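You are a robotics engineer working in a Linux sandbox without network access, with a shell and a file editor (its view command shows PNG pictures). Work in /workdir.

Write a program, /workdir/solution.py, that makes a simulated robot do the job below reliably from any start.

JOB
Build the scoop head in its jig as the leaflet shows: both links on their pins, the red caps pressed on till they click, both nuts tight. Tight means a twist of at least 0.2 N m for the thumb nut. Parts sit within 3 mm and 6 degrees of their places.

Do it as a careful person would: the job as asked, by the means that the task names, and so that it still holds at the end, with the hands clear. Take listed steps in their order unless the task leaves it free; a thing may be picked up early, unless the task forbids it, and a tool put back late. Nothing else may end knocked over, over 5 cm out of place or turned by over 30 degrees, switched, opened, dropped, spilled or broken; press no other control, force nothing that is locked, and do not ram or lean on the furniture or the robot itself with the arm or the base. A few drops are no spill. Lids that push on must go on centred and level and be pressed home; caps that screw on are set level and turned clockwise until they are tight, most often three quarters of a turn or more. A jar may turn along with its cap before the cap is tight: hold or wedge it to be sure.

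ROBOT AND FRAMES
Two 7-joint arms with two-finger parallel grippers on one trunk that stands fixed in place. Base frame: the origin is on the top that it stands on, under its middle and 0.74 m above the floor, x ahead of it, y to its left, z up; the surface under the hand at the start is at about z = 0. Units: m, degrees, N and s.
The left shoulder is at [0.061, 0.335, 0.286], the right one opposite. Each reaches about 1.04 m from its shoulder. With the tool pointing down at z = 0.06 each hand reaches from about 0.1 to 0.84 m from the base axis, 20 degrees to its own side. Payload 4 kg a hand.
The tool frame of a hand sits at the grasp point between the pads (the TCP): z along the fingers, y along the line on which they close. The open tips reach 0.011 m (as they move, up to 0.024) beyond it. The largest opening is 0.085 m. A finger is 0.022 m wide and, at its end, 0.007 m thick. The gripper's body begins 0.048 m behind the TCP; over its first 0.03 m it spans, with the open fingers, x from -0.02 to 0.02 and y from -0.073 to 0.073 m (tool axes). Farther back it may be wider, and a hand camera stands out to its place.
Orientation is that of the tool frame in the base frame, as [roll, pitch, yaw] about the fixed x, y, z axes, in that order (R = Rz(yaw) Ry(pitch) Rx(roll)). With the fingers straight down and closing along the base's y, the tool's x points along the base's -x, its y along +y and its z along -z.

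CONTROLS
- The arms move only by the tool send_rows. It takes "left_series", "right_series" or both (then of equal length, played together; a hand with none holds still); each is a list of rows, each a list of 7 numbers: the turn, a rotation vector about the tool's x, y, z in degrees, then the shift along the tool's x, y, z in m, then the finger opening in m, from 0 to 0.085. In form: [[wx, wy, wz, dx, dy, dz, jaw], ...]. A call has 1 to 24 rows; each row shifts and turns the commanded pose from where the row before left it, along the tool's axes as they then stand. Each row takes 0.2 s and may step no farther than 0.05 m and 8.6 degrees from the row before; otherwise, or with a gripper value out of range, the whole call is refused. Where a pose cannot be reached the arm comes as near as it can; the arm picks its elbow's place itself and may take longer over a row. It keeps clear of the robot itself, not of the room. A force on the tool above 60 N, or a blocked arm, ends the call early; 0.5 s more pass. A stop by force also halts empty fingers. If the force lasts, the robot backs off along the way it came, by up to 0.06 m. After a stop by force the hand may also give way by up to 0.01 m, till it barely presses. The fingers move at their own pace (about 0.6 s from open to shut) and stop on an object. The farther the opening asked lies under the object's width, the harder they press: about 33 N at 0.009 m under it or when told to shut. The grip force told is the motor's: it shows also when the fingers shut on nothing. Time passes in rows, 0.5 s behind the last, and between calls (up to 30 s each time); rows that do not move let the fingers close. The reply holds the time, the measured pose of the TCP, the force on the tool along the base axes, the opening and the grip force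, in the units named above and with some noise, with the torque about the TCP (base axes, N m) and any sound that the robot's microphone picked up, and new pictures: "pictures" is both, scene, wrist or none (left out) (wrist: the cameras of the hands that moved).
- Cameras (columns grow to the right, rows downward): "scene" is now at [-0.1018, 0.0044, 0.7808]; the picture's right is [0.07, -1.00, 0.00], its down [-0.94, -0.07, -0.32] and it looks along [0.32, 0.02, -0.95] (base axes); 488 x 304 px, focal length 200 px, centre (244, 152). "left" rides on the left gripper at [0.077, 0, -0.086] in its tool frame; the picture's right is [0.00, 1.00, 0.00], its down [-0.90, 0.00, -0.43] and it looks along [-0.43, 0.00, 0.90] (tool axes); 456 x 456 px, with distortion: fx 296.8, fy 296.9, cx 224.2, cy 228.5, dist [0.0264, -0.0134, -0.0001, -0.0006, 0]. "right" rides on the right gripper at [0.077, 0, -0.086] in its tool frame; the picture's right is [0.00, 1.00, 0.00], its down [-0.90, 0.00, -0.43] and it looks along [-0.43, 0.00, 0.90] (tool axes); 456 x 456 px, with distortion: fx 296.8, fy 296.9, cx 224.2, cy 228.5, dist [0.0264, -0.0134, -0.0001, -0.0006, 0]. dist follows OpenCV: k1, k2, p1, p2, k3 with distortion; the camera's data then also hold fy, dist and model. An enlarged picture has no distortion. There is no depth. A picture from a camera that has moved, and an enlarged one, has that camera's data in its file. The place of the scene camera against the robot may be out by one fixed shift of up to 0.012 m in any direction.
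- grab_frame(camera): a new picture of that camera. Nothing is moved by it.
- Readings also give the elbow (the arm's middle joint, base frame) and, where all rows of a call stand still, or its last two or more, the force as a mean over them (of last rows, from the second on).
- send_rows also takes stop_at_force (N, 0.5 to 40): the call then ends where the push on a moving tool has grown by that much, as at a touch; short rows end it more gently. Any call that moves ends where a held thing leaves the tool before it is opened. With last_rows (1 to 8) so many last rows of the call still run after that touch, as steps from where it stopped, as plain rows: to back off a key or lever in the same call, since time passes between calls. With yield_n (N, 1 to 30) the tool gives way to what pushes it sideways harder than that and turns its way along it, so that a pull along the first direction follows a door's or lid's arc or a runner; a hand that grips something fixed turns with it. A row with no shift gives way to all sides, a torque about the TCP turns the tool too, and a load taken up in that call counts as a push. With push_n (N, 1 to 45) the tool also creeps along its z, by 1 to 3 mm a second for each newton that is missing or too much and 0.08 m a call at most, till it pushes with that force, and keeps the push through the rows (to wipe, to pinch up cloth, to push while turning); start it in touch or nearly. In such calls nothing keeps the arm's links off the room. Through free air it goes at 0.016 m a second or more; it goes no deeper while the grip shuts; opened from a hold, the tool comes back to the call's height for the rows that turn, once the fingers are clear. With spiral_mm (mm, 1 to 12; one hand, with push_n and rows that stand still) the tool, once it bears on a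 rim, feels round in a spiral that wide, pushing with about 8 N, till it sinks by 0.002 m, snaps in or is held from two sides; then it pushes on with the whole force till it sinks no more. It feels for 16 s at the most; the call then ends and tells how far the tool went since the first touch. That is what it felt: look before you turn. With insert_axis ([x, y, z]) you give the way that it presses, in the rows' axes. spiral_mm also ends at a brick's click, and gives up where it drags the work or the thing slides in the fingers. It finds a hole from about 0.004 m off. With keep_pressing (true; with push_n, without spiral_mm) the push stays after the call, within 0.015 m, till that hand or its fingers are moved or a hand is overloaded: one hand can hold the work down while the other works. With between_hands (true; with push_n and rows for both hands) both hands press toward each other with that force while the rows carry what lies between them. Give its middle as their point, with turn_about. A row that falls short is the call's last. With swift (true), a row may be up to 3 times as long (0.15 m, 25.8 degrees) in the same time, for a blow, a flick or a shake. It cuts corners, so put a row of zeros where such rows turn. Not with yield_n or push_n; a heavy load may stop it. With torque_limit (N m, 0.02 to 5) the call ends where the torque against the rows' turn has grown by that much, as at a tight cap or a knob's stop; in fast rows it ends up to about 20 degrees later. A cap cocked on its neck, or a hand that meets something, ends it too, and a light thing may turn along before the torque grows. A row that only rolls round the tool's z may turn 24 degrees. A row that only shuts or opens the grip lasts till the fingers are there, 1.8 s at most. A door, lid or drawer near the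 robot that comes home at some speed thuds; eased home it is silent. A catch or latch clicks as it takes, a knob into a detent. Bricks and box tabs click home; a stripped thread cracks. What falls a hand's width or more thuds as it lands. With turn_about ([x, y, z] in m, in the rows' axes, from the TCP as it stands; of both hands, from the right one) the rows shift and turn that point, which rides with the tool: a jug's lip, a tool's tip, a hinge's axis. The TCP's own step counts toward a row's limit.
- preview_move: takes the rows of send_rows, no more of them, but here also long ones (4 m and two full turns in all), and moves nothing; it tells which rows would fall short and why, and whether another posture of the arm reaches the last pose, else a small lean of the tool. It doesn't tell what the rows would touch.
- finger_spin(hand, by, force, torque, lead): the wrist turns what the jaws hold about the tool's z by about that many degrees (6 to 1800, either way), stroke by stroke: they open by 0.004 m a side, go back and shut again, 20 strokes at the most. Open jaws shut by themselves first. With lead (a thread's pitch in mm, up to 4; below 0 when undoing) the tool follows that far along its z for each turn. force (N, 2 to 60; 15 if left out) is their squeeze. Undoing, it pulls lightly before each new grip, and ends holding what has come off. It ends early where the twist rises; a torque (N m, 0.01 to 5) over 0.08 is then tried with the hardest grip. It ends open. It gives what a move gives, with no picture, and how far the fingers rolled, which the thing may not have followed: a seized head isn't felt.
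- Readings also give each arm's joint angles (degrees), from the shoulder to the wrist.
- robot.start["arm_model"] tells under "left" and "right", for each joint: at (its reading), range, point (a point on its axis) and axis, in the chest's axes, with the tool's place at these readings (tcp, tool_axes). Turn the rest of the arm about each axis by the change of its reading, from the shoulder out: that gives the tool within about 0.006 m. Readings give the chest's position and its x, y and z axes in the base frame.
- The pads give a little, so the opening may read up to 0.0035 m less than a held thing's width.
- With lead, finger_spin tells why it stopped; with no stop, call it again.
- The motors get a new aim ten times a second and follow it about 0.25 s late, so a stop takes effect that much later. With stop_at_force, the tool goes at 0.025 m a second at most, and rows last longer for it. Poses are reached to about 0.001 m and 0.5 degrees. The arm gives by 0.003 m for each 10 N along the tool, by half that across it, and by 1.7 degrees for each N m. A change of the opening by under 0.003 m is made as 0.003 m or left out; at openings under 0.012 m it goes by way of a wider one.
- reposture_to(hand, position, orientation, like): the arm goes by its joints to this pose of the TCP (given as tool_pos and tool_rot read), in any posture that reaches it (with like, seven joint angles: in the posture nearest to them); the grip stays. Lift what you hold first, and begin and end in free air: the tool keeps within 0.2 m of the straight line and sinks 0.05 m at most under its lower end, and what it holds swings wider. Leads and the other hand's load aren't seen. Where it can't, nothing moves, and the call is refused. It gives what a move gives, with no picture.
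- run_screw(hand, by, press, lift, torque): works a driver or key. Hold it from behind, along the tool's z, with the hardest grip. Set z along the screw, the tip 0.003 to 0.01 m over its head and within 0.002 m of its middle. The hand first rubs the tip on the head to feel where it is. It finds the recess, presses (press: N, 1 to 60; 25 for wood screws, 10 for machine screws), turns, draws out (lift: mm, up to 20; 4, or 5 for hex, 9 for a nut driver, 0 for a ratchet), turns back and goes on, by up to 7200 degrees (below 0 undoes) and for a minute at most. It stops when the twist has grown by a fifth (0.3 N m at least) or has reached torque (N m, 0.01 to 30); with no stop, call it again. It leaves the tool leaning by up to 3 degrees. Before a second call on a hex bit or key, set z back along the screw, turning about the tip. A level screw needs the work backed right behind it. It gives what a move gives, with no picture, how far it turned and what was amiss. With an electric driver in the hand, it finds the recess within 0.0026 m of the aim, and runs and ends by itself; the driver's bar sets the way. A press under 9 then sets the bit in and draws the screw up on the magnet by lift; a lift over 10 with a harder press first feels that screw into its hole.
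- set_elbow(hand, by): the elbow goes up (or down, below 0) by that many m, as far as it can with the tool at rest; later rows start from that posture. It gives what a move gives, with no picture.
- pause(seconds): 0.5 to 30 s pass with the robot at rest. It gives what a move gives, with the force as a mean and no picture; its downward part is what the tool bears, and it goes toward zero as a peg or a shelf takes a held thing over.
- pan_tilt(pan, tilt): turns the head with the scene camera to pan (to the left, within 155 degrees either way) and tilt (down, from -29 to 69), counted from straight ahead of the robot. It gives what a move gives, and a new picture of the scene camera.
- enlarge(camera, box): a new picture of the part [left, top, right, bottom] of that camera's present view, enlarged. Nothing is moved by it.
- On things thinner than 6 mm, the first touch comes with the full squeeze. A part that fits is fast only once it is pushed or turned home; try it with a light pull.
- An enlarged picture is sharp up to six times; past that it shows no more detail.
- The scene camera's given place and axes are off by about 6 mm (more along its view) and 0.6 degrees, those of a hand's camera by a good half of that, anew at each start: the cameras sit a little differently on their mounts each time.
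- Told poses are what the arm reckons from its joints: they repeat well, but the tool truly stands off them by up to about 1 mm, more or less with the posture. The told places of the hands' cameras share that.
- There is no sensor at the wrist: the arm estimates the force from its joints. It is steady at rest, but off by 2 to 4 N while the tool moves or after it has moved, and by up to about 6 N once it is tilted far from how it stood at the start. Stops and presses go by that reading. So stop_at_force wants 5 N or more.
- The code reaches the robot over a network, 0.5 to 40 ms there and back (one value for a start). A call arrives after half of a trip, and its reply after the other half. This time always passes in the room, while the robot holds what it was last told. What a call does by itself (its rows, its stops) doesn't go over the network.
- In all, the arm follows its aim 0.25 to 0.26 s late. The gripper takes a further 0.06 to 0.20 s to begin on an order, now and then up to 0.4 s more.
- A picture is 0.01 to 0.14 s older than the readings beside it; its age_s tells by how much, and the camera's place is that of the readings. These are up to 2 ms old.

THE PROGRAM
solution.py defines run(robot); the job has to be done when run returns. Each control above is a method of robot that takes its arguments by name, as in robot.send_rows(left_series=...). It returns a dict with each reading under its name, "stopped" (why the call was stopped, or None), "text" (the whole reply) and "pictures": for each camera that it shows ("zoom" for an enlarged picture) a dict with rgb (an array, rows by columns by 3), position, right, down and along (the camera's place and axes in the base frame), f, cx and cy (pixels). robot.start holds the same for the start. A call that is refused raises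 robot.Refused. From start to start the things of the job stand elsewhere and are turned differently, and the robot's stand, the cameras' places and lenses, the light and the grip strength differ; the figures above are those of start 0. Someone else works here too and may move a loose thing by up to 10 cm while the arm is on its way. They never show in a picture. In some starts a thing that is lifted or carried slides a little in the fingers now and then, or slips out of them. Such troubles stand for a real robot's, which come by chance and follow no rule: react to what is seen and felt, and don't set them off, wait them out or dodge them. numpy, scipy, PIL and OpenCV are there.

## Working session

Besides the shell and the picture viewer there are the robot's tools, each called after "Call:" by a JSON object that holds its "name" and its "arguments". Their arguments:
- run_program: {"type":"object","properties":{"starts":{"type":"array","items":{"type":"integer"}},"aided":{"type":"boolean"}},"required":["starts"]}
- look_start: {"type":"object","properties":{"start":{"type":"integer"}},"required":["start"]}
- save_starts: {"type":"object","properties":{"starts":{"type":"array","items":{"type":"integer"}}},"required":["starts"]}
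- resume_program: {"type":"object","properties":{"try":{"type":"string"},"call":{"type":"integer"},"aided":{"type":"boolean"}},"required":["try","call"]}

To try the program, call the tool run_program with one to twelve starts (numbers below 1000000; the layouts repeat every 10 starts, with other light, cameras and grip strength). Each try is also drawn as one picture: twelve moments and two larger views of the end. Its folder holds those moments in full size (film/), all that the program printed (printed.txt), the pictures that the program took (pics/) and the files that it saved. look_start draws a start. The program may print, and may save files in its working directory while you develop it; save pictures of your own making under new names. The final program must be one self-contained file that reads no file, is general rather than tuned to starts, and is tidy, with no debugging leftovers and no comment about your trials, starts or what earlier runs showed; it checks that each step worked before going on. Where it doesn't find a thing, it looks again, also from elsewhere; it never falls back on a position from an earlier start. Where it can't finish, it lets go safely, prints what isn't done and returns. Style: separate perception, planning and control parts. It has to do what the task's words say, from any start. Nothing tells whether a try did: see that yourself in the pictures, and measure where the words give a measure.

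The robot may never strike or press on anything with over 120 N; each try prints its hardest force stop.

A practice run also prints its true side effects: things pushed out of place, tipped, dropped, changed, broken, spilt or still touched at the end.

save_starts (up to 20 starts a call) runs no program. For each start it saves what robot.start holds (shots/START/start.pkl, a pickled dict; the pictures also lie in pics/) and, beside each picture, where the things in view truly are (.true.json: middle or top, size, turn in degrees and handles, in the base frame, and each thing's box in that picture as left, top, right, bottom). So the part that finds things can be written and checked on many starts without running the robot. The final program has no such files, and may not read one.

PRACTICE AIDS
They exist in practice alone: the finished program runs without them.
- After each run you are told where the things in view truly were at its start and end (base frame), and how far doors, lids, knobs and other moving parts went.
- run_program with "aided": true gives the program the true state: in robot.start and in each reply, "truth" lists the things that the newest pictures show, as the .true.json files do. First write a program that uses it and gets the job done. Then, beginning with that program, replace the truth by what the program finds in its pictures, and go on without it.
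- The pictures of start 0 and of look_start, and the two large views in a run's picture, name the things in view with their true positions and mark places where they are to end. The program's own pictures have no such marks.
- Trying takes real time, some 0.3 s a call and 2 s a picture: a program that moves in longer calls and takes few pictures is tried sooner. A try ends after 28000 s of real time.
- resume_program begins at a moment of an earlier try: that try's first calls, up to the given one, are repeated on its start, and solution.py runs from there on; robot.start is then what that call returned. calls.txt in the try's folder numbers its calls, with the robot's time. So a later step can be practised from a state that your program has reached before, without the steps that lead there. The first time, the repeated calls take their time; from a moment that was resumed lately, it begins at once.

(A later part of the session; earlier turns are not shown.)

```bash
cd /workdir; sed -n 400,764p src/30_perception.py
```

```text
# ---- the table and what stands on it ----------------------------------------

@dataclass
class Table:
    pose: np.ndarray
    half: np.ndarray

    def inset(self, points):
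        """How far inside the edge of the top the points are."""
        return (self.half - abs(carry(inv(self.pose), points)[..., :2])).min(-1)

    def grid(self, spacing):
        xs, ys = (np.arange(spacing / 2 - half, half, spacing) for half in self.half)
        return carry(self.pose, at_height(np.array(list(itertools.product(xs, ys))), 0))


def find_table(view):
    mask = cv2.morphologyEx((view.flags & BLUE > 0).astype(np.uint8), cv2.MORPH_OPEN, np.ones((9, 9)))
    outlines = cv2.findContours(mask, cv2.RETR_EXTERNAL, cv2.CHAIN_APPROX_SIMPLE)[0]
    largest = max(map(cv2.contourArea, outlines))
    pixels = np.concatenate([line[:, 0] for line in outlines if cv2.contourArea(line) > 0.04 * largest])
    hull = cv2.approxPolyDP(cv2.convexHull(pixels), 4, True)[:, 0]
    corners = view.ground(hull)[:, :2]
    sides = np.roll(corners, -1, 0) - corners
    weights = (sides ** 2).sum(1) * view.contains((hull + np.roll(hull, -1, 0)) / 2, 10)
    angles = np.degrees(np.arctan2(sides[:, 1], sides[:, 0]))
    offsets = wrap(4 * (angles - angles[:, None])) / 4
    votes = weights * (abs(offsets) < 3)
    best = votes.sum(1).argmax()
    axes = turn(2, angles[best] + np.average(offsets[best], weights=votes[best]))
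    low, high = (pick(corners @ axes[:2, :2], axis=0) for pick in (np.min, np.max))
    return Table(axes @ shift(*(low + high) / 2), (high - low) / 2)


def find_leaflet(view, table):
    places = table.grid(20)
    places = places[table.inset(places) > 70]
    best_score, best = 0.0, None
    for yaw in range(0, 360, 4):
        poses = np.tile(turn(2, yaw), (len(places), 1, 1))
        poses[:, :3, 3] = places
        feet = places[:, None] + carry(poses[0], LEAFLET.corners * (1, 1, 0)) - places[0]
        facing = (view.eye - places) @ poses[0, :3, 1] < 0
        poses = poses[(table.inset(feet).min(1) > -40) & facing]
        if len(poses):
            scores = colour_scores(view, LEAFLET, poses)
            if scores.max() > best_score:
                best_score, best = scores.max(), poses[scores.argmax()]
    if best_score < 0.7:
        return None
    return Thing(LEAFLET, fit_edges([view], LEAFLET, best, firmness(20, 20, 3, 0.3, 0.3, 4), 20).pose)


# The colour that gives each kind of thing away, and the range of its patch's area.
CLUES = {JIG: (WOOD, 1500, 30000), BOARD: (WOOD, 4000, 30000), COVER: (GREEN, 1200, 12000),
         JAWS[1]: (YELLOW, 200, 1100), JAWS[-1]: (YELLOW, 200, 1100), SLIDER: (PALE, 700, 7000),
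         LINK: (ORANGE, 120, 2200), CAP: (RED, 50, 500), BUSH: (YELLOW, 25, 400), NUT: (DARK, 250, 1500)}


def either_way(shape, pose):
    """The cover's outline does not tell which way round it lies."""
    return [pose, pose @ shape.half_turns[2]] if shape is COVER else [pose]


def best_fit(views, shape, guesses, prior, reach, others=Solids()):
    return max((fit_edges(views, shape, guess, prior, reach, others) for guess in guesses),
               key=lambda fit: fit.support)


def resting_level(view, shape, point):
    """How high a part lies, going by the colours round it: the table, a board or the cover."""
    flags = view.flags_at(point + at_height(circle(0, 0, min(shape.radius + 4, 24), 24), 0))
    if (flags & (WOOD | GREEN) > 0).sum() <= 0.6 * (flags & BLUE > 0).sum():
        return 0.0
    return 15.0 if shape is LINK else 8.0


def identify(view, shape, point, rest):
    """The thing that lies like `rest` where the picture shows that point, and how sure that is; or None."""
    point = view.ground(view.project(point), carry(rest, shape.anchor)[2])[0]
    pose = search_colours(view, shape, point, 0.4 * shape.radius, rest)
    share, sureness = colour_match(view, Thing(shape, pose))
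    if share < 0.3 or sureness < 0.6:
        return None
    prior = firmness(5, 5, 1.5, 0.5, 0.5, 3 if shape.symmetry else 0.1)
    fit = best_fit([view], shape, either_way(shape, pose), prior, shape.grain)
    share, sureness = colour_match(view, Thing(shape, fit.pose))
    least_share, least_support = (0.45, 0.56) if shape in (NUT, SLIDER) else (0.3, 0.35)
    if share < least_share or sureness < 0.7 or fit.support < least_support:
        return None
    return Thing(shape, fit.pose), sureness + fit.support + 0.2 * share


def find_things(view, shapes, table):
    """The things of these kinds that a picture shows, with how sure each is."""
    found = []
    for shape in shapes:
        paint, least, most = CLUES[shape]
        for point, area in view.blobs(paint, shape.anchor[2]):
            if least < area < most and table.inset(point) > -20:
                level = 0.0 if shape in (JIG, BOARD, COVER) else resting_level(view, shape, point)
                finding = identify(view, shape, point, shift(z=level))
                if not finding and not shape.symmetry:
                    finding = identify(view, shape, point, raised(tipped(shape, turn(1, 90)), level))
                found += [finding] if finding else []
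    kept = []
    for thing, sureness in sorted(found, key=lambda item: -item[1] - item[0].shape.radius / 400):
        if not any(overlap(thing, other) for other, _ in kept):
            kept.append((thing, sureness))
    return kept


def alike(a, b):
    """Whether two findings are the same thing."""
    return a.shape is b.shape and math.dist(a.centre, b.centre) < 14 + a.shape.radius / 2


def overlap(a, b):
    """Whether two findings claim the same place. Small parts may lie on flat ones."""
    small, large = sorted((a, b), key=lambda thing: thing.shape.radius)
    if large.shape in (BOARD, COVER) and small.shape is not large.shape:
        return False
    return large.solids.distance([small.centre])[0] < 3


class Scene:
    """What is known of the table: the loose things on it and the parts already in the jig."""

    def __init__(self, view):
        self.table = find_table(view)
        self.leaflet = find_leaflet(view, self.table)
        self.jig = None
        self.loose = []
        self.decoys = []        # what looked like a part from afar, but is none
        self.fitted = {}        # by step, with poses in the jig's frame
        self.astray = set()     # the kinds of which a part may lie anywhere and in any way
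        self.misses = []        # the grasps that were tried in vain since a part was last taken
        self.cells = self.table.grid(20)
        self.seen, self.bare = np.zeros((2, len(self.cells)), bool)

    def assembly(self):
        if self.jig is None:
            return []
        return [self.jig] + [Thing(part.shape, self.jig.pose @ part.pose) for part in self.fitted.values()]

    def backdrop(self):
        return [self.leaflet] if self.leaflet else []

    def of_kind(self, shape):
        return [thing for thing in self.loose if thing.shape is shape]

    def lacking(self, shape):
        """How many parts of this kind are not in the jig yet."""
        return PARTS_LIST[shape] - sum(part.shape is shape for part in self.fitted.values())

    def knows(self, shape):
        """Whether the search for this kind is over; if a part went astray, all have to be accounted for."""
        if shape in self.astray:
            return sum(part.sure for part in self.of_kind(shape)) >= self.lacking(shape)
        return bool(self.jig if shape is JIG else self.of_kind(shape))

    def lose(self, part):
        """Notes that a part has fallen from there."""
        self.astray.add(part.shape)
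        self.seen &= np.hypot(*(self.cells - part.centre)[:, :2].T) > 350

    def spots(self):
        """For each cell, a point just above whatever is known to stand there."""
        solids, spots = solids_of(self.assembly() + self.loose), self.cells + (0, 0, 8)
        for _ in range(12):
            spots[solids.distance(spots) < 4, 2] += 8
        return spots

    def nearest(self, shape, point, within):
        near = [thing for thing in self.of_kind(shape) if math.dist(thing.centre, point) < within]
        return min(near, key=lambda thing: math.dist(thing.centre, point), default=None)

    def correct(self, offset):
        """Shifts all that is known, once it is clear how far off the head camera is."""
        for thing in filter(None, [self.table, self.leaflet, *self.loose, *self.decoys]):
            thing.pose = shift(*offset) @ thing.pose
        self.cells += offset

    def riders(self, part):
        """The loose parts that lie on this one."""
        return [thing for thing in self.loose if part.shape.symmetry and not thing.shape.symmetry
                and part.solids.distance([(*thing.centre[:2], part.centre[2])])[0] < 4]

    def on_jig(self, part):
        return self.jig.solids.distance([(*part.centre[:2], 5)])[0] < 0

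    def update(self, view):
        """Replaces what was known of the part of the table that the picture shows."""
        for thing in self.backdrop():
            view.blank_out(thing, 10)
        if self.jig is None:
            self.jig = next((jig for jig, _ in find_things(view, [JIG], self.table)), None)
        kept = [thing for thing in self.loose if thing.sure and not is_gone(view, thing)]
        for thing in self.assembly() + kept:
            view.blank_out(thing, 3)
        wanted = [BOARD, *filter(self.lacking, PARTS_LIST)]
        found = [thing for thing, _ in find_things(view, wanted, self.table)
                 if not any(alike(thing, other) for other in self.decoys + kept)
                 and not any(overlap(thing, other) for other in kept)]
        screens = solids_of(thing for thing in found if thing.shape.height > 20).grown(-1)

        def still_believed(old):
            if old.sure or old.shape not in wanted or any(alike(new, old) or overlap(new, old) for new in found):
                return old in kept
            points = np.r_[carry(old.pose, old.shape.marks), old.centre + at_height(circle(0, 0, 22, 12), 0)]
            return ((view.flags_at(points) == BLOCKED) | screens.hide(view.eye, points)).mean() > 0.05

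        self.loose = [thing for thing in self.loose if still_believed(thing)] + found
        flags = view.flags_at(self.cells[:, None] + at_height(np.r_[circle(0, 0, 9, 8), [(0, 0)]], 0))
        shown = (flags != BLOCKED).all(1) & ~screens.hide(view.eye, self.cells)
        self.bare[shown] = (flags[shown] & BLUE > 0).all(1)
        self.seen |= shown & (view.flags_at(self.cells[:, None] + at_height(circle(0, 0, 22, 6), 10)) != BLOCKED).all(1)

    def surroundings(self, part):
        """What is known to stand about a part."""
        return self.assembly() + [thing for thing in self.loose if thing is not part and thing.shape is not BOARD
                                  and not alike(thing, part) and (thing.sure or not overlap(thing, part))]

    def no_smaller(self, shape):
        """The loose things of other kinds that are large enough to be mistaken for this one."""
        return [thing for thing in self.loose if thing.shape is not shape and thing.shape.radius > shape.radius - 1]

    def suspects(self, view, shape):
        """What may be a fallen part of this kind, on the table or on the jig; the likeliest first."""
        known = self.assembly() + [thing for thing in self.loose if thing.sure or thing in self.no_smaller(shape)]
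        view.flags = view.colours.copy()
        for thing in lookalikes(shape, known) + self.backdrop():
            view.blank_out(thing, 1.5)
        (thickness, width, length), ground, found = shape.sizes, solids_of(known), []
        for paint in shape.patch_paints[:2]:
            for point, area in view.blobs(paint, thickness / 2, thickness / 4):
                ray = np.linspace(view.ground(view.project(point), SAFE_LEVEL)[0], point, 50)
                point = ray[np.argmax(np.r_[ground.distance(ray[1:] - (0, 0, 2)) < 0, True])]
                if (0.2 * thickness < area / length < 1.8 * width and self.table.inset(point) > 0
                        and not any(alike(Thing(shape, shift(*point - shape.centre)), other)
                                    for other in self.decoys + [thing for _, thing in found])):
                    fit = fit_fallen([view], shape, point, known)
                    found.append((fit.support, Thing(shape, fit.pose)))
        return [thing for support, thing in sorted(found, key=lambda item: -item[0]) if support > 0.55]

    def sight_jig(self, view, guesses):
        """Fits the jig in a picture from a camera that may sit some way off its place."""
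        guesses = guesses + [search_colours(view, JIG, carry(self.jig.pose, JIG.anchor), 40)]
        guesses += [self.jig.pose @ shift(x) for x in (0, -12, 12)]
        return best_fit([view], JIG, guesses, firmness(8, 8, 8, 1, 1, 3), 8, solids_of(self.assembly()[1:]))

    def measure_loose(self, views, part, least):
        """Refits a loose part in some close views. Returns whether that share of its edges shows."""
        fit = fit_loose(views, part, solids_of(self.surroundings(part)).grown(-1))
        if fit.support > least:
            part.pose = fit.pose
            self.loose = [thing for thing in self.loose if thing is not part] + [part]
        return fit.support > least

    def measure_fallen(self, views, part, guess):
        """Refits what may be a part, however it lies. Returns how well it fits; 0 if it is something else."""
        known = self.surroundings(part)
        fit, others = fit_fallen(views, part.shape, part.centre, known, [part.pose, guess]), solids_of(known).grown(-1)
        part.pose = fit.pose
        rivals = [thing for thing in self.no_smaller(part.shape) if overlap(thing, part)]
        if any(fit_loose(views, rival, Solids()).support > max(0.8, fit.support - 0.1) for rival in rivals):
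            return 0.0
        return fit.support * (1 if any(colours_show(view, part, others) for view in views) else 0.6)

    def settled(self, part):
        """Whether this finding has been examined already."""
        return (any(alike(part, decoy) for decoy in self.decoys)
                or any(thing.sure and math.dist(thing.centre, part.centre) < 0.8 * thing.shape.radius
                       for thing in self.of_kind(part.shape)))

    def confirm(self, part):
        part.sure = True
        if lean_of(part.pose) < (2 if part.shape.symmetry else 8):
            part.pose = flat(*part.centre, yaw_of(part.pose)) @ shift(*-part.shape.centre)
        self.loose = [thing for thing in self.loose if not overlap(thing, part)
                      and thing is not part and (thing.sure or not alike(thing, part))] + [part]

    def dismiss(self, part):
        self.loose = [thing for thing in self.loose if thing is not part]
        self.decoys.append(part)

    def measure_jig(self, views, others=Solids()):
        """Refits the jig. Returns whether it was found about where it was."""
        others += solids_of(self.assembly()[1:] + [thing for thing in self.loose if thing.shape.height > 30])
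        fit = fit_edges(views, JIG, self.jig.pose, firmness(1.5, 1.5, 0.35, 0.05, 0.05, 0.3), 2.5, others)
        if fit.support > 0.4:
            self.jig.pose = fit.pose
        return fit.support > 0.4

    def measure_fitted(self, views, name, prior, others=Solids()):
        """Fits a part in the jig; the result is in the jig's frame."""
        part = self.fitted[name]
        others += solids_of([self.jig] + [Thing(other.shape, self.jig.pose @ other.pose)
                                          for other in self.fitted.values() if other is not part]).grown(-0.5)
        fit = fit_edges(views, part.shape, self.jig.pose @ part.pose, prior, 3, others)
        return replace(fit, pose=inv(self.jig.pose) @ fit.pose)

    def measure_linkage(self, views, others=Solids()):
        """Refits the parts that can still move in the jig: the jaws turn and the slider slides."""
        for name, part in self.fitted.items():
            if part.shape is SLIDER or part.shape in JAWS.values():
                slide, play, swing = (2, 0.3, 0.3) if part.shape is SLIDER else (0.1, 0.1, 1.5)
                fit = self.measure_fitted(views, name, firmness(slide, play, 0.1, 0.03, 0.03, swing), others)
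                if fit.support > 0.5:
                    part.pose = fit.pose


def fit_loose(views, part, others):
    """Fits a part that lies as it is known to, or else flat on the table or on something low."""
    shape, view = part.shape, views[0]
    spin = 3 if shape.symmetry else 0.1
    if part.sure:
        tilt, axes = 2 if part.toppled else 0.1, block_diag(part.pose[:3, :3], np.eye(3))
        return fit_edges(views, shape.fallen, part.pose, axes.T @ firmness(2, 2, 0.8, tilt, tilt, spin) @ axes, 3, others)

    def in_line(pose):
        """The pose, moved until the first view shows it where it shows the part."""
        centre = carry(pose, shape.centre)
        return shift(*view.ground(view.project(part.centre), centre[2])[0] - centre) @ pose

    guesses = [in_line(pose) for level in (0, 8, 15)[:2 + (shape is LINK)]
               for pose in either_way(shape, flat(z=level, yaw=yaw_of(part.pose)))]
    return best_fit(views, shape, guesses, firmness(3, 3, 0.8, 0.05, 0.05, spin), 3, others)


def fit_held(view, held, tool):
    """Fits a part in the fingers; they fix it along their closing line, but it may have slid between them."""
    shape = held.shape if lean_of(held.pose) > 110 else held.shape.fallen
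    swing = 3 if held.shape in JAWS.values() else 0.5 if shape.symmetry else 0.1
    axes = block_diag(held.pose[:3, :3], held.pose[:3, :3])
    fit = fit_edges([view], shape, tool @ held.pose, axes.T @ firmness(1.5, 0.5, 0.8, 0.3, 0.7, swing) @ axes, 2)
    if fit.support > 0.75:
        return fit
    slides = itertools.product((-5, 0, 5), (-3, 0, 4), (-8, 0, 8))
    guesses = [tool @ shift(x, 0, z + 20) @ turn(1, tilt) @ shift(z=-20) @ held.pose for x, z, tilt in slides]
    slid = best_fit([view], shape, guesses, axes.T @ firmness(3, 0.5, 2, 0.3, 4, 2 * swing) @ axes, 3)
    return slid if slid.support > fit.support + 0.12 else fit


def calibrate(mount, sightings):
    """Finds how the camera sits on the hand, and where the jig is; None if the sightings disagree.

    Each sighting is the tool's pose and a fit of the jig that was made with the old mount.
    """
    def errors(x):
        jig = jig_pose @ from_step(x[6:])
        steps = [x[:6] / (3, 3, 3, 0.4, 0.4, 0.4), [jig[2, 3] / 0.5, jig[2, 0] / 0.002, jig[2, 1] / 0.002]]
        steps += [whiten @ to_step(inv(jig) @ tool @ mount @ from_step(x[:6]) @ seen) for tool, seen, whiten in terms]
        return np.concatenate(steps)

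    jig_pose = sightings[0][1].pose
    wobble = np.linalg.inv(firmness(0.2, 0.2, 0.2, 0.05, 0.05, 0.05))
    terms = [(tool, inv(tool @ mount) @ fit.pose,
              np.linalg.cholesky(np.linalg.inv(np.linalg.inv(fit.information) + wobble)).T)
             for tool, fit in sightings]
    x = least_squares(errors, np.zeros(12), loss="soft_l1", f_scale=2.0).x
    mount, jig_pose = mount @ from_step(x[:6]), jig_pose @ from_step(x[6:])
    misses = [np.linalg.norm((inv(jig_pose) @ tool @ mount @ seen)[:3, 3]) for tool, seen, _ in terms]
    return (mount, jig_pose) if np.median(misses) < 1.5 else None
```

```bash
cd /workdir; sed -n 1,400p src/30_perception.py
```

```text
# =============================================================================
# Perception
# =============================================================================

TABLE_TINT = np.array([0.71, 0.87, 1.0], np.float32)


def table_colour(rgb):
    """The colour of the blue table top, which serves as the camera's white balance."""
    pixels = rgb[::4, ::4].reshape(-1, 3).astype(np.float32) + 1
    pixels = pixels[pixels[:, 2] > 0.6 * np.median(pixels[:, 2])]
    blueness = np.log(pixels[:, 2] / pixels[:, 0])
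    return np.median(pixels[abs(blueness - np.percentile(blueness, 93)) < 0.1], axis=0)


def colour_flags(rgb, table):
    """For each pixel, the colours that it may be, as bits."""
    image = cv2.GaussianBlur(rgb.astype(np.float32), (0, 0), 0.7) * (TABLE_TINT / table)
    r, g, b = cv2.split(image + np.float32(0.01))
    most, least = np.maximum(np.maximum(r, g), b), np.minimum(np.minimum(r, g), b)
    bluish = (b > 1.19 * r) & (b < 1.85 * r) & (b > 1.03 * g) & (g > 1.05 * r)

    def spread(values):
        small = cv2.resize(values.astype(np.float32), (32, 32), interpolation=cv2.INTER_AREA)
        return cv2.resize(cv2.GaussianBlur(small, (0, 0), 2), rgb.shape[1::-1])

    sample = bluish & (b > 0.4)
    level = most * (spread(sample) + 0.02) / (spread(sample * b) + 0.02)
    warmth, hue = (r - b) / r, (g - b) / np.maximum(r - b, 1e-3)
    neutral = most - least < 0.17 * most + 0.01
    blue, green = bluish & (level > 0.42), (g > 1.2 * np.maximum(r, b)) & (level > 0.15)
    lit = level > 0.13
    tests = {
        BLUE: blue, NOT_BLUE: ~blue, GREEN: green,
        NEUTRAL: neutral, PALE: neutral & (level > 0.75), WHITE: neutral & (level > 1.1),
        DARK: (level < 0.42) & (most - least < 0.13) | neutral & (level < 0.66),
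        RED: lit & (g < 0.6 * r) & (warmth > 0.4) & (hue < 0.17),
        ORANGE: lit & (warmth > 0.5) & (hue >= 0.17) & (hue < 0.47),
        YELLOW: lit & (hue < 1.2) & (warmth > 0.36) & (hue > np.maximum(0.5, 0.86 - 0.45 * warmth)),
        WOOD: (level > 0.3) & (warmth > 0.22) & (warmth < 0.68) & (hue > 0.4) & (hue < 0.72),
    }
    flags = np.zeros(rgb.shape[:2], np.uint16)
    for flag, test in tests.items():
        flags |= test * np.uint16(flag)
    return flags


def without_lines(mask, width):
    """The mask, less all that is thinner than this many pixels."""
    brush = cv2.getStructuringElement(cv2.MORPH_ELLIPSE, (int(width) | 1,) * 2)
    return cv2.morphologyEx(mask.astype(np.uint8), cv2.MORPH_OPEN, brush)


class View:
    """A picture without distortion, the camera's pose and the robot's parts in front of it."""

    def __init__(self, rgb, pose, focal, centre, table, robot_balls):
        self.rgb, self.pose, self.focal, self.centre = rgb, pose, focal, np.asarray(centre, float)
        self.table, self.size = table, np.array(rgb.shape[1::-1])
        self.robot_balls = robot_balls[carry(inv(pose), robot_balls[:, :3])[:, 2] > 0]
        self.robot_balls = self.robot_balls[np.linalg.norm(self.robot_balls[:, :3] - self.eye, axis=1)
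                                            > self.robot_balls[:, 3] + 1]

    @property
    def eye(self):
        return self.pose[:3, 3]

    def project(self, points):
        seen = (points - self.eye) @ self.pose[:3, :3]
        return self.centre + self.focal * seen[..., :2] / np.maximum(seen[..., 2:], 1.0)

    def ground(self, pixels, z=0.0):
        """Where the rays through these pixels meet the level z."""
        rays = at_height((np.atleast_2d(pixels) - self.centre) / self.focal, 1) @ self.pose[:3, :3].T
        return self.eye + rays * (z - self.eye[2]) / np.minimum(rays[:, 2:], -1e-3)

    def scale(self, point):
        """Pixels for each millimetre at that point."""
        return self.focal / max(1.0, (point - self.eye) @ self.pose[:3, 2])

    def contains(self, pixels, border=0):
        return ((pixels >= border) & (pixels <= self.size - 1 - border)).all(-1)

    @cached_property
    def flags(self):
        return self.colours.copy()

    @cached_property
    def colours(self):
        flags = colour_flags(self.rgb, self.table)
        ring = circle(0, 0, 1, 10)
        for *middle, radius in self.robot_balls:
            ray = middle - self.eye
            distance = np.linalg.norm(ray)
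            if ray @ self.pose[:3, 2] > max(1.2 * radius, 0.3 * distance):
                across = np.linalg.svd(ray[None])[2][1:]
                self._block(flags, middle + ring @ across * radius / math.sqrt(1 - (radius / distance) ** 2))
        return flags

    def _block(self, flags, points):
        pixels = np.clip(self.project(points), -2e4, 2e4)
        cv2.fillConvexPoly(flags, cv2.convexHull(np.round(pixels).astype(np.int32)), BLOCKED)

    def blank_out(self, thing, margin):
        """Leaves a known thing out of the search for others."""
        outward = np.sign(thing.shape.corners - thing.shape.centre)
        points = carry(thing.pose, thing.shape.corners + margin * outward)
        points = points[(points - self.eye) @ self.pose[:3, 2] > 5]
        if len(points) > 2:
            self._block(self.flags, points)

    def flags_at(self, points, flags=None):
        pixels = self.project(points)
        u, v = np.moveaxis(np.clip(np.round(pixels), 0, self.size - 1).astype(int), -1, 0)
        return np.where(self.contains(pixels), (self.flags if flags is None else flags)[v, u], BLOCKED)

    def blobs(self, paint, z, thinnest=0.0):
        """The middle, at height z, and the area of each patch of a colour."""
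        mask = without_lines(self.flags & paint > 0, thinnest * self.scale(self.ground(self.size / 2)[0]))
        _, _, stats, middles = cv2.connectedComponentsWithStats(mask)
        big = np.flatnonzero(stats[1:, cv2.CC_STAT_AREA] >= 10) + 1
        return [(point, area / self.scale(point) ** 2) for point, area
                in zip(self.ground(middles[big], z), stats[big, cv2.CC_STAT_AREA])]


# ---- finding things by their colours ----------------------------------------

def colour_scores(view, shape, poses):
    """How well the shape's colours agree with the picture at each pose, from 0 to 1."""
    points = shape.marks @ poses[:, :3, :3].transpose(0, 2, 1) + poses[:, None, :3, 3]
    flags = view.flags_at(points)
    return np.where(flags == BLOCKED, 0.5, flags & shape.mark_paints > 0).mean(1)


def search_colours(view, shape, anchor, span, rest=np.eye(4)):
    """The pose, resting like `rest` with the anchor near that point, whose colours agree best."""
    offset = carry(rest, shape.anchor)[:2]
    upright = lean_of(rest) < 1
    period = shape.symmetry if upright else 360
    step, turn_step = shape.grain, min(20.0, math.degrees(1.5 * shape.grain / shape.radius))

    def best_of(middle, reach, step, yaws):
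        ticks = np.arange(-round(reach / step), round(reach / step) + 1) * step
        places = middle + np.array(list(itertools.product(ticks, ticks)))
        found = []
        for yaw in yaws:
            poses = np.tile(turn(2, yaw) @ shift(*-offset) @ rest, (len(places), 1, 1))
            poses[:, :2, 3] += places
            scores = colour_scores(view, shape, poses)
            place = places[scores >= scores.max() - 1e-9].mean(0)
            found.append((scores.max(), yaw, place))
        return max(found, key=lambda item: item[0])

    _, yaw, place = best_of(anchor[:2], span, step, np.arange(0, period or 1, turn_step))
    guesses = [yaw, yaw + 180] if period == 360 else [yaw]
    nudges = np.array([0, -1, 1, -2, 2, -3, 3] if period else [0]) * turn_step / 3
    _, yaw, place = max((best_of(place, step * 4 / 3, step / 3, guess + nudges) for guess in guesses),
                        key=lambda item: item[0])
    return flat(*place, 0, yaw) @ shift(*-offset) @ rest


def colour_match(view, thing):
    """The share of a thing that is in view, and how surely that share shows it."""
    shape = thing.shape
    flags = view.flags_at(carry(thing.pose, shape.marks))
    seen = flags != BLOCKED
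    if not seen.any():
        return 0.0, 0.0
    inside = (flags & shape.mark_paints > 0)[seen].mean()
    hull = cv2.convexHull(carry(thing.pose, shape.corners)[:, :2].astype(np.float32))[:, 0]
    outward = hull - hull.mean(0)
    outward *= (3 + shape.grain) / np.hypot(*outward.T)[:, None]
    around = at_height(hull + outward, thing.centre[2])
    around = np.r_[around, (around + np.roll(around, 1, 0)) / 2]
    flags = view.flags_at(around[~thing.solids.grown(2).hide(view.eye, around)])
    spill = (flags & CLUES[shape][0] > 0).mean() if len(flags) else 0.0
    return float(seen.mean()), float(inside - max(0.0, spill - 0.25))


# ---- measuring things by their edges ----------------------------------------

@dataclass
class Fit:
    pose: np.ndarray
    information: np.ndarray     # what the pictures alone tell of a step in the thing's frame
    support: float              # the share of the expected edges that were found
    shown: float = 0.0          # the share of the edges that nothing hides


def firmness(*spreads):
    """The information matrix of a pose known to within these shifts and turns."""
    return np.diag(1.0 / np.square(spreads))


def seek_edges(view, pixels, normals, reach):
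    """For each pixel the offset along its normal of the likeliest edge, and its contrast."""
    step = max(0.5, reach / 10)
    ticks = np.arange(-round(reach / step) - 2, round(reach / step) + 3) * step
    low = np.clip(pixels.min(0) - 2 * reach - 6, 0, view.size - 2).astype(int)
    high = np.clip(pixels.max(0) + 2 * reach + 6, 0, view.size).astype(int)
    image = np.sqrt(view.rgb[low[1]:high[1], low[0]:high[0]].astype(np.float32) + 8) * 16
    image = cv2.GaussianBlur(image, (0, 0), max(0.7, 0.9 * step))
    tangents = normals[:, ::-1] * (-1, 1)
    profiles = 0
    for aside in (-3 * step, 0, 3 * step):
        spots = ((pixels - low + aside * tangents)[:, None] + ticks[:, None] * normals[:, None]).astype(np.float32)
        profiles += cv2.remap(image, spots, None, cv2.INTER_CUBIC, borderMode=cv2.BORDER_REPLICATE) / 3
    slopes = np.linalg.norm(profiles[:, 2:] - profiles[:, :-2], axis=2)
    before, here, after = slopes[:, :-2], slopes[:, 1:-1], slopes[:, 2:]
    merit = ((here >= before) & (here > after)) * here * np.exp(-0.5 * (ticks[2:-2] / (0.6 * reach)) ** 2)
    best = np.arange(len(pixels)), merit.argmax(1)
    bend = np.minimum(before[best] - 2 * here[best] + after[best], -1e-6)
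    offsets = ticks[2:-2][best[1]] + step * np.clip(0.5 * (before[best] - after[best]) / bend, -1, 1)
    return offsets, here[best] * (merit[best] > 0)


def match_edges(view, shape, pose, reach, others):
    """Pairs the shape's visible edge samples with edges of the picture; None if too few are visible."""
    eye = carry(inv(pose), view.eye)
    edges = shape.edges_from(eye)
    edges = edges[~shape.solids.grown(-0.15).hide(eye, edges[:, :3])]
    points = carry(pose, edges[:, :3])
    pixels = view.project(points)
    scale = view.scale(carry(pose, shape.centre))
    along = (view.project(points + 0.1 * edges[:, 3:6] @ pose[:3, :3].T) - pixels) / 0.1
    length = np.hypot(*along.T)
    keep = view.contains(pixels, 4) & (length > 0.2 * scale)
    keep[keep] = ~(others.hide(view.eye, points[keep]) | balls_hide(view.robot_balls, view.eye, points[keep]))
    if keep.sum() < 6:
        return None
    normals = along[keep][:, ::-1] * (-1, 1) / length[keep, None]
    window = max(1.5, reach * scale)
    offsets, contrast = seek_edges(view, pixels[keep], normals, window)
    weights = edges[keep, 6] * np.minimum(length[keep] / scale, 1)
    trust = np.clip((contrast - 2) / 8, 0, 1)
    return dict(view=view, points=edges[keep, :3], normals=normals, weights=weights, trust=trust, scale=scale,
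                targets=pixels[keep] + offsets[:, None] * normals, window=window,
                shown=keep.sum() / (length > 0.2 * scale).sum())


def edge_errors(match, pose):
    """The pixel errors of matched edges, and how they change with a step in the thing's frame."""
    view, normals = match["view"], match["normals"]
    relative = inv(view.pose) @ pose
    seen = carry(relative, match["points"])
    flat_seen = seen[:, :2] / seen[:, 2:]
    errors = ((view.centre + view.focal * flat_seen - match["targets"]) * normals).sum(1)
    pull = (np.c_[normals, -(normals * flat_seen).sum(1)] * view.focal / seen[:, 2:]) @ relative[:3, :3]
    return errors, np.c_[pull, np.radians(np.cross(match["points"], pull))]


def fit_edges(views, shape, guess, prior, reach, others=Solids()):
    """Refines a pose on the edges in some pictures. The guess may be off by `reach`."""
    pose, information, support = guess, np.zeros((6, 6)), 0.0
    others = others.grown(0.3)
    for window in (reach, reach / 2, max(reach / 4, 0.6), 0.6):
        matches = [match for view in views if (match := match_edges(view, shape, pose, window, others))]
        if not matches:
            return Fit(guess, np.zeros((6, 6)), 0.0)
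        for _ in range(4):
            information, gradient, found, expected = np.zeros((6, 6)), np.zeros(6), 0.0, 0.0
            for match in matches:
                errors, slopes = edge_errors(match, pose)
                noise = math.hypot(0.4, shape.roughness * match["scale"])
                agreement = match["trust"] / (1 + (errors / max(noise, match["window"] / 4)) ** 2)
                weights = match["weights"] * agreement / noise ** 2 * min(1.0, 30 / match["weights"].sum())
                information += slopes.T @ (slopes * weights[:, None])
                gradient += slopes.T @ (errors * weights)
                found += match["weights"] @ ((abs(errors) < 2 * noise) & (match["trust"] > 0.15))
                expected += match["weights"].sum()
            pose = pose @ from_step(-np.linalg.solve(information + prior,
                                                     gradient + prior @ to_step(inv(guess) @ pose)))
            support = found / expected
    return Fit(pose, information, support, sum(match["shown"] for match in matches) / len(views))


# ---- finding how a thing lies from its outline ------------------------------

def lookalikes(shape, things):
    """The things that have the shape's colour."""
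    return [thing for thing in things if thing.shape.patch_paints[0] == shape.patch_paints[0]]


def outline_planes(view, shape, paint, middle, known):
    """The planes through the eye that touch the patch of a colour round a point, facing outward."""
    count, ray = 48, middle - view.eye
    spacing = (1.2 * shape.radius + 20) / count
    ticks = np.arange(-count, count + 1) * spacing
    across = np.linalg.svd(ray[None])[2][1:]
    rays = ray + np.stack(np.meshgrid(ticks, ticks, indexing="ij"), -1) @ across
    flags = view.flags_at(view.eye + rays, view.colours)
    shown, unknown = flags & paint > 0, flags == BLOCKED
    unknown[shown] = solids_of(lookalikes(shape, known)).grown(1).hide(view.eye, view.eye + 1.6 * rays[shown])
    mask = cv2.morphologyEx((shown & ~unknown).astype(np.uint8), cv2.MORPH_CLOSE, np.ones((3, 3)))
    size = round(0.26 * shape.sizes[0] / spacing)
    mask = without_lines(mask, size)
    labels = cv2.connectedComponents(mask)[1]
    nearness = np.exp(-(ticks[:, None] ** 2 + ticks ** 2) / shape.radius ** 2)
    sizes = np.bincount(labels.ravel(), (nearness * mask).ravel())
    cells = np.argwhere((sizes > 0.2 * sizes.max())[labels])
    if len(cells) < 20:
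        return np.empty((0, 4))
    ways = circle(0, 0, 1, 20)
    ends = tuple(cells[(cells @ ways.T).argmax(0)].T)
    cut = cv2.dilate(np.pad(unknown[1:-1, 1:-1], 1, constant_values=True).astype(np.uint8), np.ones((size + 4,) * 2))
    outward = ways @ across
    normals = outward - ray * ((outward * rays[ends]).sum(1) / (ray @ ray))[:, None]
    normals /= np.linalg.norm(normals, axis=1)[:, None]
    return np.c_[normals, -normals @ view.eye][cut[ends] == 0]


def fit_between(planes, shape, rotations, middle):
    """For each rotation, the pose that fits best between the planes and the table, and by how much it misses."""
    def reach(normals, corners):
        return ((normals @ rotations).astype(np.float32) @ (corners - shape.centre).T.astype(np.float32)).max(2)

    down = np.array([(0, 0, -1.0)] * 3)
    normals = np.r_[planes[:, :3], down]
    gaps = -np.c_[planes @ (*middle, 1) + reach(planes[:, :3], shape.painted_corners),
                  reach(down, shape.corners) - middle[2]]
    weights, slack = np.ones_like(gaps), 0.03 * shape.radius + 0.5
    for _ in range(4):
        stiffness = np.einsum("nj,ja,jb->nab", weights, normals, normals, optimize=True) + 0.02 * np.eye(3)
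        steps = np.linalg.solve(stiffness, ((weights * gaps) @ normals)[..., None])[..., 0]
        errors = (gaps - steps @ normals.T) / slack
        weights = 1 / (1 + errors ** 2)
        weights[errors[:, -1] < 0, -3:] = 5
    poses = np.tile(np.eye(4), (len(rotations), 1, 1))
    poses[:, :3, :3], poses[:, :3, 3] = rotations, middle + steps - rotations @ shape.centre
    return poses, np.log1p(errors[:, :-2] ** 2).mean(1)


def outline_guesses(views, shape, paint, middle, known):
    """Unlike poses in which the shape has about the outline that the views show round a point."""
    def best_of(rotations, count, nudges):
        misses = fit_between(planes, shape, rotations, middle)[1]
        for _ in range(count):
            best = rotations[misses.argmin()]
            misses[(rotations * best).sum(1)[:, 0 if shape.symmetry else 2:].min(1) > 0.92] = np.inf
            for size in (5, 2):
                nearby = Rotation.from_rotvec(size * nudges, degrees=True).as_matrix() @ best
                poses, errors = fit_between(planes, shape, nearby, middle)
                best = nearby[errors.argmin()]
            yield poses[errors.argmin()]

    planes = np.concatenate([outline_planes(view, shape, paint, middle, known) for view in views])
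    if len(planes) < 6:
        return
    angles = itertools.product(range(0, 360, 15), range(0, 91 if shape.reversible else 181, 15),
                               range(0, shape.symmetry or 1, 15))
    nudges = np.array(list(itertools.product((0, -1, 1), repeat=3)))
    yield from best_of(Rotation.from_euler("ZYZ", list(angles), degrees=True).as_matrix(), 16, nudges)
    for rest in shape.rests:
        yield from best_of(np.array([turn(2, yaw)[:3, :3] @ rest for yaw in range(0, 360, 10)]), 2, nudges[:3])


def colours_show(view, thing, others):
    """Whether a thing's colours, however it lies, show where it is not hidden."""
    points = carry(thing.pose, thing.shape.marks)
    flags = view.flags_at(points, view.colours)
    flags = flags[(flags != BLOCKED) & ~others.hide(view.eye, points)]
    return len(flags) > 0.3 * len(points) and (flags & np.bitwise_or.reduce(thing.shape.patch_paints) > 0).mean() > 0.55


def is_gone(view, thing):
    """Whether a picture shows the bare table where a thing was, and round about."""
    points = carry(thing.pose, thing.shape.marks)[:, None] + at_height(np.r_[circle(0, 0, 7, 6), [(0, 0)]], 0)
    return (view.flags_at(points, view.colours) & BLUE > 0).mean() > 0.93


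def fit_fallen(views, shape, middle, known, guesses=()):
    """Fits a part that may lie in any way at about that point.

    The support is less for a pose that is sunk into things or hidden by them.
    """
    def discounted(fit):
        corners = carry(fit.pose, shape.corners)
        sunk = -min(corners[:, 2].min(), others.distance(corners).min())
        return replace(fit, support=fit.support * min(1.0, fit.shown / 0.55) - 0.04 * max(0.0, sunk - 1))

    def best(count, poses, reach):
        poses = [pose @ shape.half_turns[0] if shape.reversible and lean_of(pose) > 90 else pose for pose in poses]
        fits = [discounted(fit_edges(views, shape.fallen, pose, prior, reach, others)) for pose in poses]
        return sorted(fits, key=lambda fit: -fit.support)[:count]

    def view_by_view(pose):
        """Judges a pose by each view alone, since the views may disagree by a little."""
        fits = [fit_edges([view], shape.fallen, pose, firmness(*[0.5] * 6), 1.2, others) for view in views]
        support = np.average([fit.support for fit in fits], weights=[fit.shown + 0.01 for fit in fits])
        return discounted(Fit(pose, fits[0].information, support, np.mean([fit.shown for fit in fits])))

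    others = solids_of(known).grown(-1)
    prior, wide = firmness(3, 3, 3, 8, 8, 8 if shape.symmetry else 0.1), 2 + shape.radius / 15
    fits = best(6, [pose for paint in shape.patch_paints
                    for pose in outline_guesses(views, shape, paint, middle, known)], wide) + best(2, guesses, wide)
    fits += best(3, [fit.pose @ half for fit in fits[:2] + fits[6:] for half in shape.half_turns], wide)
    return max((view_by_view(fit.pose) for fit in best(5, [fit.pose for fit in fits], 1.5)),
               key=lambda fit: fit.support, default=Fit(shift(*middle), np.zeros((6, 6)), 0.0))
```

```bash
cd /workdir; cat dev/hook.py | head -150; ls; ls tries 2>/dev/null | tail -3; cat dev/lg.sh
```

```text
# ---------------- dev hook ----------------
import pickle, os, time, traceback, json, io, functools
np.set_printoptions(precision=2,suppress=True,linewidth=220,legacy='1.25')
CFG=json.load(open('/workdir/dev/cfg.json'))
_G=globals(); _T0=time.time(); _LOG=open('log.txt','w'); _N=[0]; _LAST={}; _SHOTS=[]; _TRUE={}
def log(*a): print(f'[{_N[0]} {time.time()-_T0:.0f}s t={_LAST.get("time",0):.0f}]',*a,file=_LOG,flush=True)
class Proxy:
    def __init__(s,r): s.__dict__['r']=r
    def __getattr__(s,n):
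        f=getattr(s.r,n)
        if n in('start','Refused'): return f
        def g(**k):
            _N[0]+=1
            try: r=f(**k)
            except Exception as e:
                log('  REFUSED',n,e); raise
            if 'time' in r: _LAST.update(r)
            tr=r.get('truth') or []
            if isinstance(tr,dict): tr=[t for k in tr.values() if isinstance(k,list) for t in k]
            for t in tr:
                if 'centre' not in t: continue
                c=np.array(t['centre'])*1000; old=_TRUE.setdefault(t['name'],[])
                if c[2]<90 and not any(math.dist(o[0],c)<4 and abs(o[1]-t.get('tilt',0))<8 for o in old):
                    old.append((c,t.get('tilt',0))); log('  TRUE',t['name'],c.round(1),'tilt',t.get('tilt'))
            if n not in('enlarge','grab_frame'):
                h='left' if 'left_series' in k or k.get('hand')=='left' else 'right'
                o={a:b for a,b in k.items() if a not in('left_series','right_series','hand','position','orientation','like')}
                rows=k.get(h+'_series')
                extra=[l for l in r['text'].split('\n') if l.strip() and not l.startswith(('time','left_','right_','chest','head pan'))]
                log('  .',n,h[0],len(rows) if rows else '',o or '',np.array(r[h+'_tool_pos'])*1000,np.array(r[h+'_tool_rot']),'w',round(r[h+'_width']*1000,1),'F',np.array(r[h+'_force']),'|',' '.join(extra)[:400])
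            return r
        return g
_SH={s.name:s for s in [JIG,BOARD,LEAFLET,*PARTS_LIST]}
class _P(pickle.Pickler):
    def persistent_id(s,o):
        if isinstance(o,Shape): return ('shape',o.name)
        if isinstance(o,Proxy): return ('robot','')
        if isinstance(o,type) and _G.get(o.__name__) is o and o.__module__==Job.__module__: return ('cls',o.__name__)
def _load(path,robot):
    class U(pickle.Unpickler):
        def persistent_load(s,p): return _SH[p[1]] if p[0]=='shape' else robot if p[0]=='robot' else _G[p[1]]
    return U(open(path,'rb')).load()
def save(name,obj): 
    os.makedirs('st',exist_ok=True); _P(open(f'st/{_N[0]:04d}_{name.replace(" ","_")}.pkl','wb')).dump(obj)
def desc(p): return f'({p[0,3]:.1f},{p[1,3]:.1f},{p[2,3]:.1f} yaw {yaw_of(p):.1f} lean {lean_of(p):.1f})'
def overlay(v,things,name):
    k=1.5 if len(v.rgb)<600 else 1
    im=cv2.resize(v.rgb,None,fx=k,fy=k,interpolation=cv2.INTER_CUBIC);im=(255*(im/255.)**.7).astype(np.uint8)
    for t in things:
        eye=carry(inv(t.pose),v.eye);e=t.shape.edges_from(eye);e=e[~t.shape.solids.grown(-.15).hide(eye,e[:,:3])]
        P=carry(t.pose,e[:,:3]);P=P[~balls_hide(v.robot_balls,v.eye,P)]
        for u in v.project(P):
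            if abs(u).max()<4000: cv2.circle(im,(int(((u[0]+.5)*k-.5)*16),int(((u[1]+.5)*k-.5)*16)),16,(255,0,255),-1,cv2.LINE_AA,4)
    os.makedirs('ov',exist_ok=True); cv2.imwrite(f'ov/{v.n:04d}_{name.replace(" ","_")}.png',im[...,::-1])
_vinit=View.__init__
def _vi(s,*a):
    _vinit(s,*a); s.n=_N[0]
    if CFG.get('views',1): save('view',dict(s.__dict__))
View.__init__=_vi
_fit=fit_edges; _QUIET=[0]
def fit_edges(views,shape,guess,prior,reach,others=Solids()):
    f=_fit(views,shape,guess,prior,reach,others)
    if not _QUIET[0]:
        log('    fit',shape.name,[v.n for v in views],desc(f.pose),'d',to_step(inv(guess)@f.pose),'sup',round(f.support,2))
        for v in views[-1:]: overlay(v,[Thing(shape,f.pose)],shape.name)
        if CFG.get('views',1): save('fit_'+shape.name,([v.n for v in views],shape,guess,prior,reach,others.pieces,f.pose))
    return f
_upd=Scene.update
def _u(s,v):
    _QUIET[0]+=1; t=time.time(); _upd(s,v); _QUIET[0]-=1
    log('  update',round(time.time()-t,1),'s','; '.join(f'{t.shape.name} {t.centre[0]:.0f},{t.centre[1]:.0f},{t.pose[2,3]:.0f}' for t in s.loose)); overlay(v,s.loose+s.assembly(),'scene')
Scene.update=_u
def trace(cls,name,show=lambda r:''):
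    f=getattr(cls,name)
    @functools.wraps(f)
    def g(s,*a,**k):
        t=time.time(); log(name,*[getattr(x,'name',None) or (desc(x) if isinstance(x,np.ndarray) and x.shape==(4,4) else '') for x in a])
        try: r=f(s,*a,**k)
        except (Trouble,GiveUp) as e:
            if not getattr(e,'logged',0): log('  !!',type(e).__name__,e); e.logged=1
            raise
        x=show(r)
        if x: log(f'  {name} ->',x,f'{time.time()-t:.1f}s')
        return r
    setattr(cls,name,g)
def dplan(r):
    h,p=r; return f'{h.name} {p.part.shape.name} at {desc(p.part.pose)} grasp {desc(p.grasp)} open {p.opening} merit {p.merit:.0f} direct {p.direct} onward {p.onward is not None} rest {lean_of(p.hold.rest):.0f} goal {desc(p.goal)}'
for n in CFG.get('trace',[]):
    if hasattr(Job,n): trace(Job,n,dplan if n=='choose' else lambda r:str(r) if isinstance(r,(bool,float,np.floating)) else '')
_cal=calibrate
def calibrate(m,s):
    r=_cal(m,s); log('  calib',*([to_step(inv(m)@r[0]),desc(r[1]),[to_step(inv(r[1])@t@r[0]@inv(t@m)@f.pose) for t,f in s]] if r else ['FAILED'])); return r
def quiet(name,show):
    f=_G[name]
    def g(*a,**k):
        _QUIET[0]+=1
        try: r=f(*a,**k)
        finally: _QUIET[0]-=1
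        if not _QUIET[0]:
            views,shape,guess=show(*a)
            log('    '+name,shape.name,[v.n for v in views],desc(r.pose),'d',to_step(inv(guess)@r.pose),'sup',round(r.support,2)); overlay(views[0],[Thing(shape,r.pose)],shape.name)
            if CFG.get('views',1): save(name+'_'+shape.name,([v.n for v in views],shape,guess,r.pose))
        return r
    _G[name]=g
quiet('fit_loose',lambda vs,p,o:(vs,p.shape,p.pose))
quiet('fit_fallen',lambda vs,sh,m,*a:(vs[::-1],sh,shift(*m)))
_sus=Scene.suspects
def _s(s,v,sh):
    _QUIET[0]+=1; t=time.time(); r=_sus(s,v,sh); _QUIET[0]-=1
    log('  suspects',v.n,round(time.time()-t,1),'s',[f'{t.centre.round()} {lean_of(t.pose):.0f}' for t in r]); overlay(v,r,'suspects'); return r
Scene.suspects=_s
_fly=Hand.fly; _RNG=np.random.default_rng(); _DROP={}
def _fl(s,route,room):
    if s.held and route and CFG.get('drop') and _LAST.get('step') not in _DROP:
        _DROP[_LAST['step']]=d=(_RNG.random()*100<CFG['drop']) if not CFG.get('only') else any(x in _LAST['step'] for x in CFG['only'].split(','))
        if d:
            P=[p for leg in route for p in leg]; k=int(_RNG.integers(len(P)))+1
            for i in range(0,k,14): s.follow(P[i:min(k,i+14)])
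            log('=== INJECT DROP',s.held.shape.name,desc(s.tool))
            s.set_opening(min(85,s.hold.width+14)); s.set_opening(0); s.check_load()
    return _fly(s,route,room)
Hand.fly=_fl
quiet('fit_held',lambda v,h,t:([v],h.shape,t@h.pose))
quiet('best_fit',lambda vs,sh,gs,*a:(vs,sh,gs[0]))
_do=Job.do
class Halt(BaseException): pass
def _d(s,step):
    save('job_'+step.name,s); log('=== STEP',step.name); _LAST['step']=step.name
    if step.name==CFG.get('stop'): raise Halt
    try: return _do(s,step)
    except (Trouble,GiveUp) as e:
        if not getattr(e,'logged',0): log('  !!',type(e).__name__,e)
        raise
    except Exception:
        log('  !! CRASH',traceback.format_exc()); raise
Job.do=_d
_fin=Job.put_in
def _f(s,hand,step,seat):
    save('held_'+step.name,(s,hand,step.name,seat))
    if step.name==CFG.get('hold'): raise Halt
    return _fin(s,hand,step,seat)
Job.put_in=_f
_tidy=Hand.tidy_posture
def _t(s,room):
    p=s.model.posture(s.tool)
    if 0: log('    drift',np.round(s.joints-p),'q',np.round(s.joints),'elbow',round(math.dist(s.elbow,s.model.frames(p)[0])))
    return _tidy(s,room)
Hand.tidy_posture=_t
def run(robot):
    robot=Proxy(robot)
dev
pics
runs
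shots
solution.py
src
start0
#!/bin/bash
# lg.sh RUN [from] [to] : log without joint hints
f=$(ls -d /workdir/runs/$1* | head -1)/log.txt
sed -e 's/\(left\|right\) joints allow a turn about the tool.s z of: \[[^]]*\]//; s/ \+/ /g; s/send_rows/sr/; s/stop_at_force/saf/; s/| *$//' $f | awk -v a=${2:-0} -v b=${3:-99999} '{ if (match($0,/^\[[0-9]+/)) n=substr($0,2,RLENGTH-1)+0; if (n>=a && n<=b) print }' | cut -c1-${W:-260}
```

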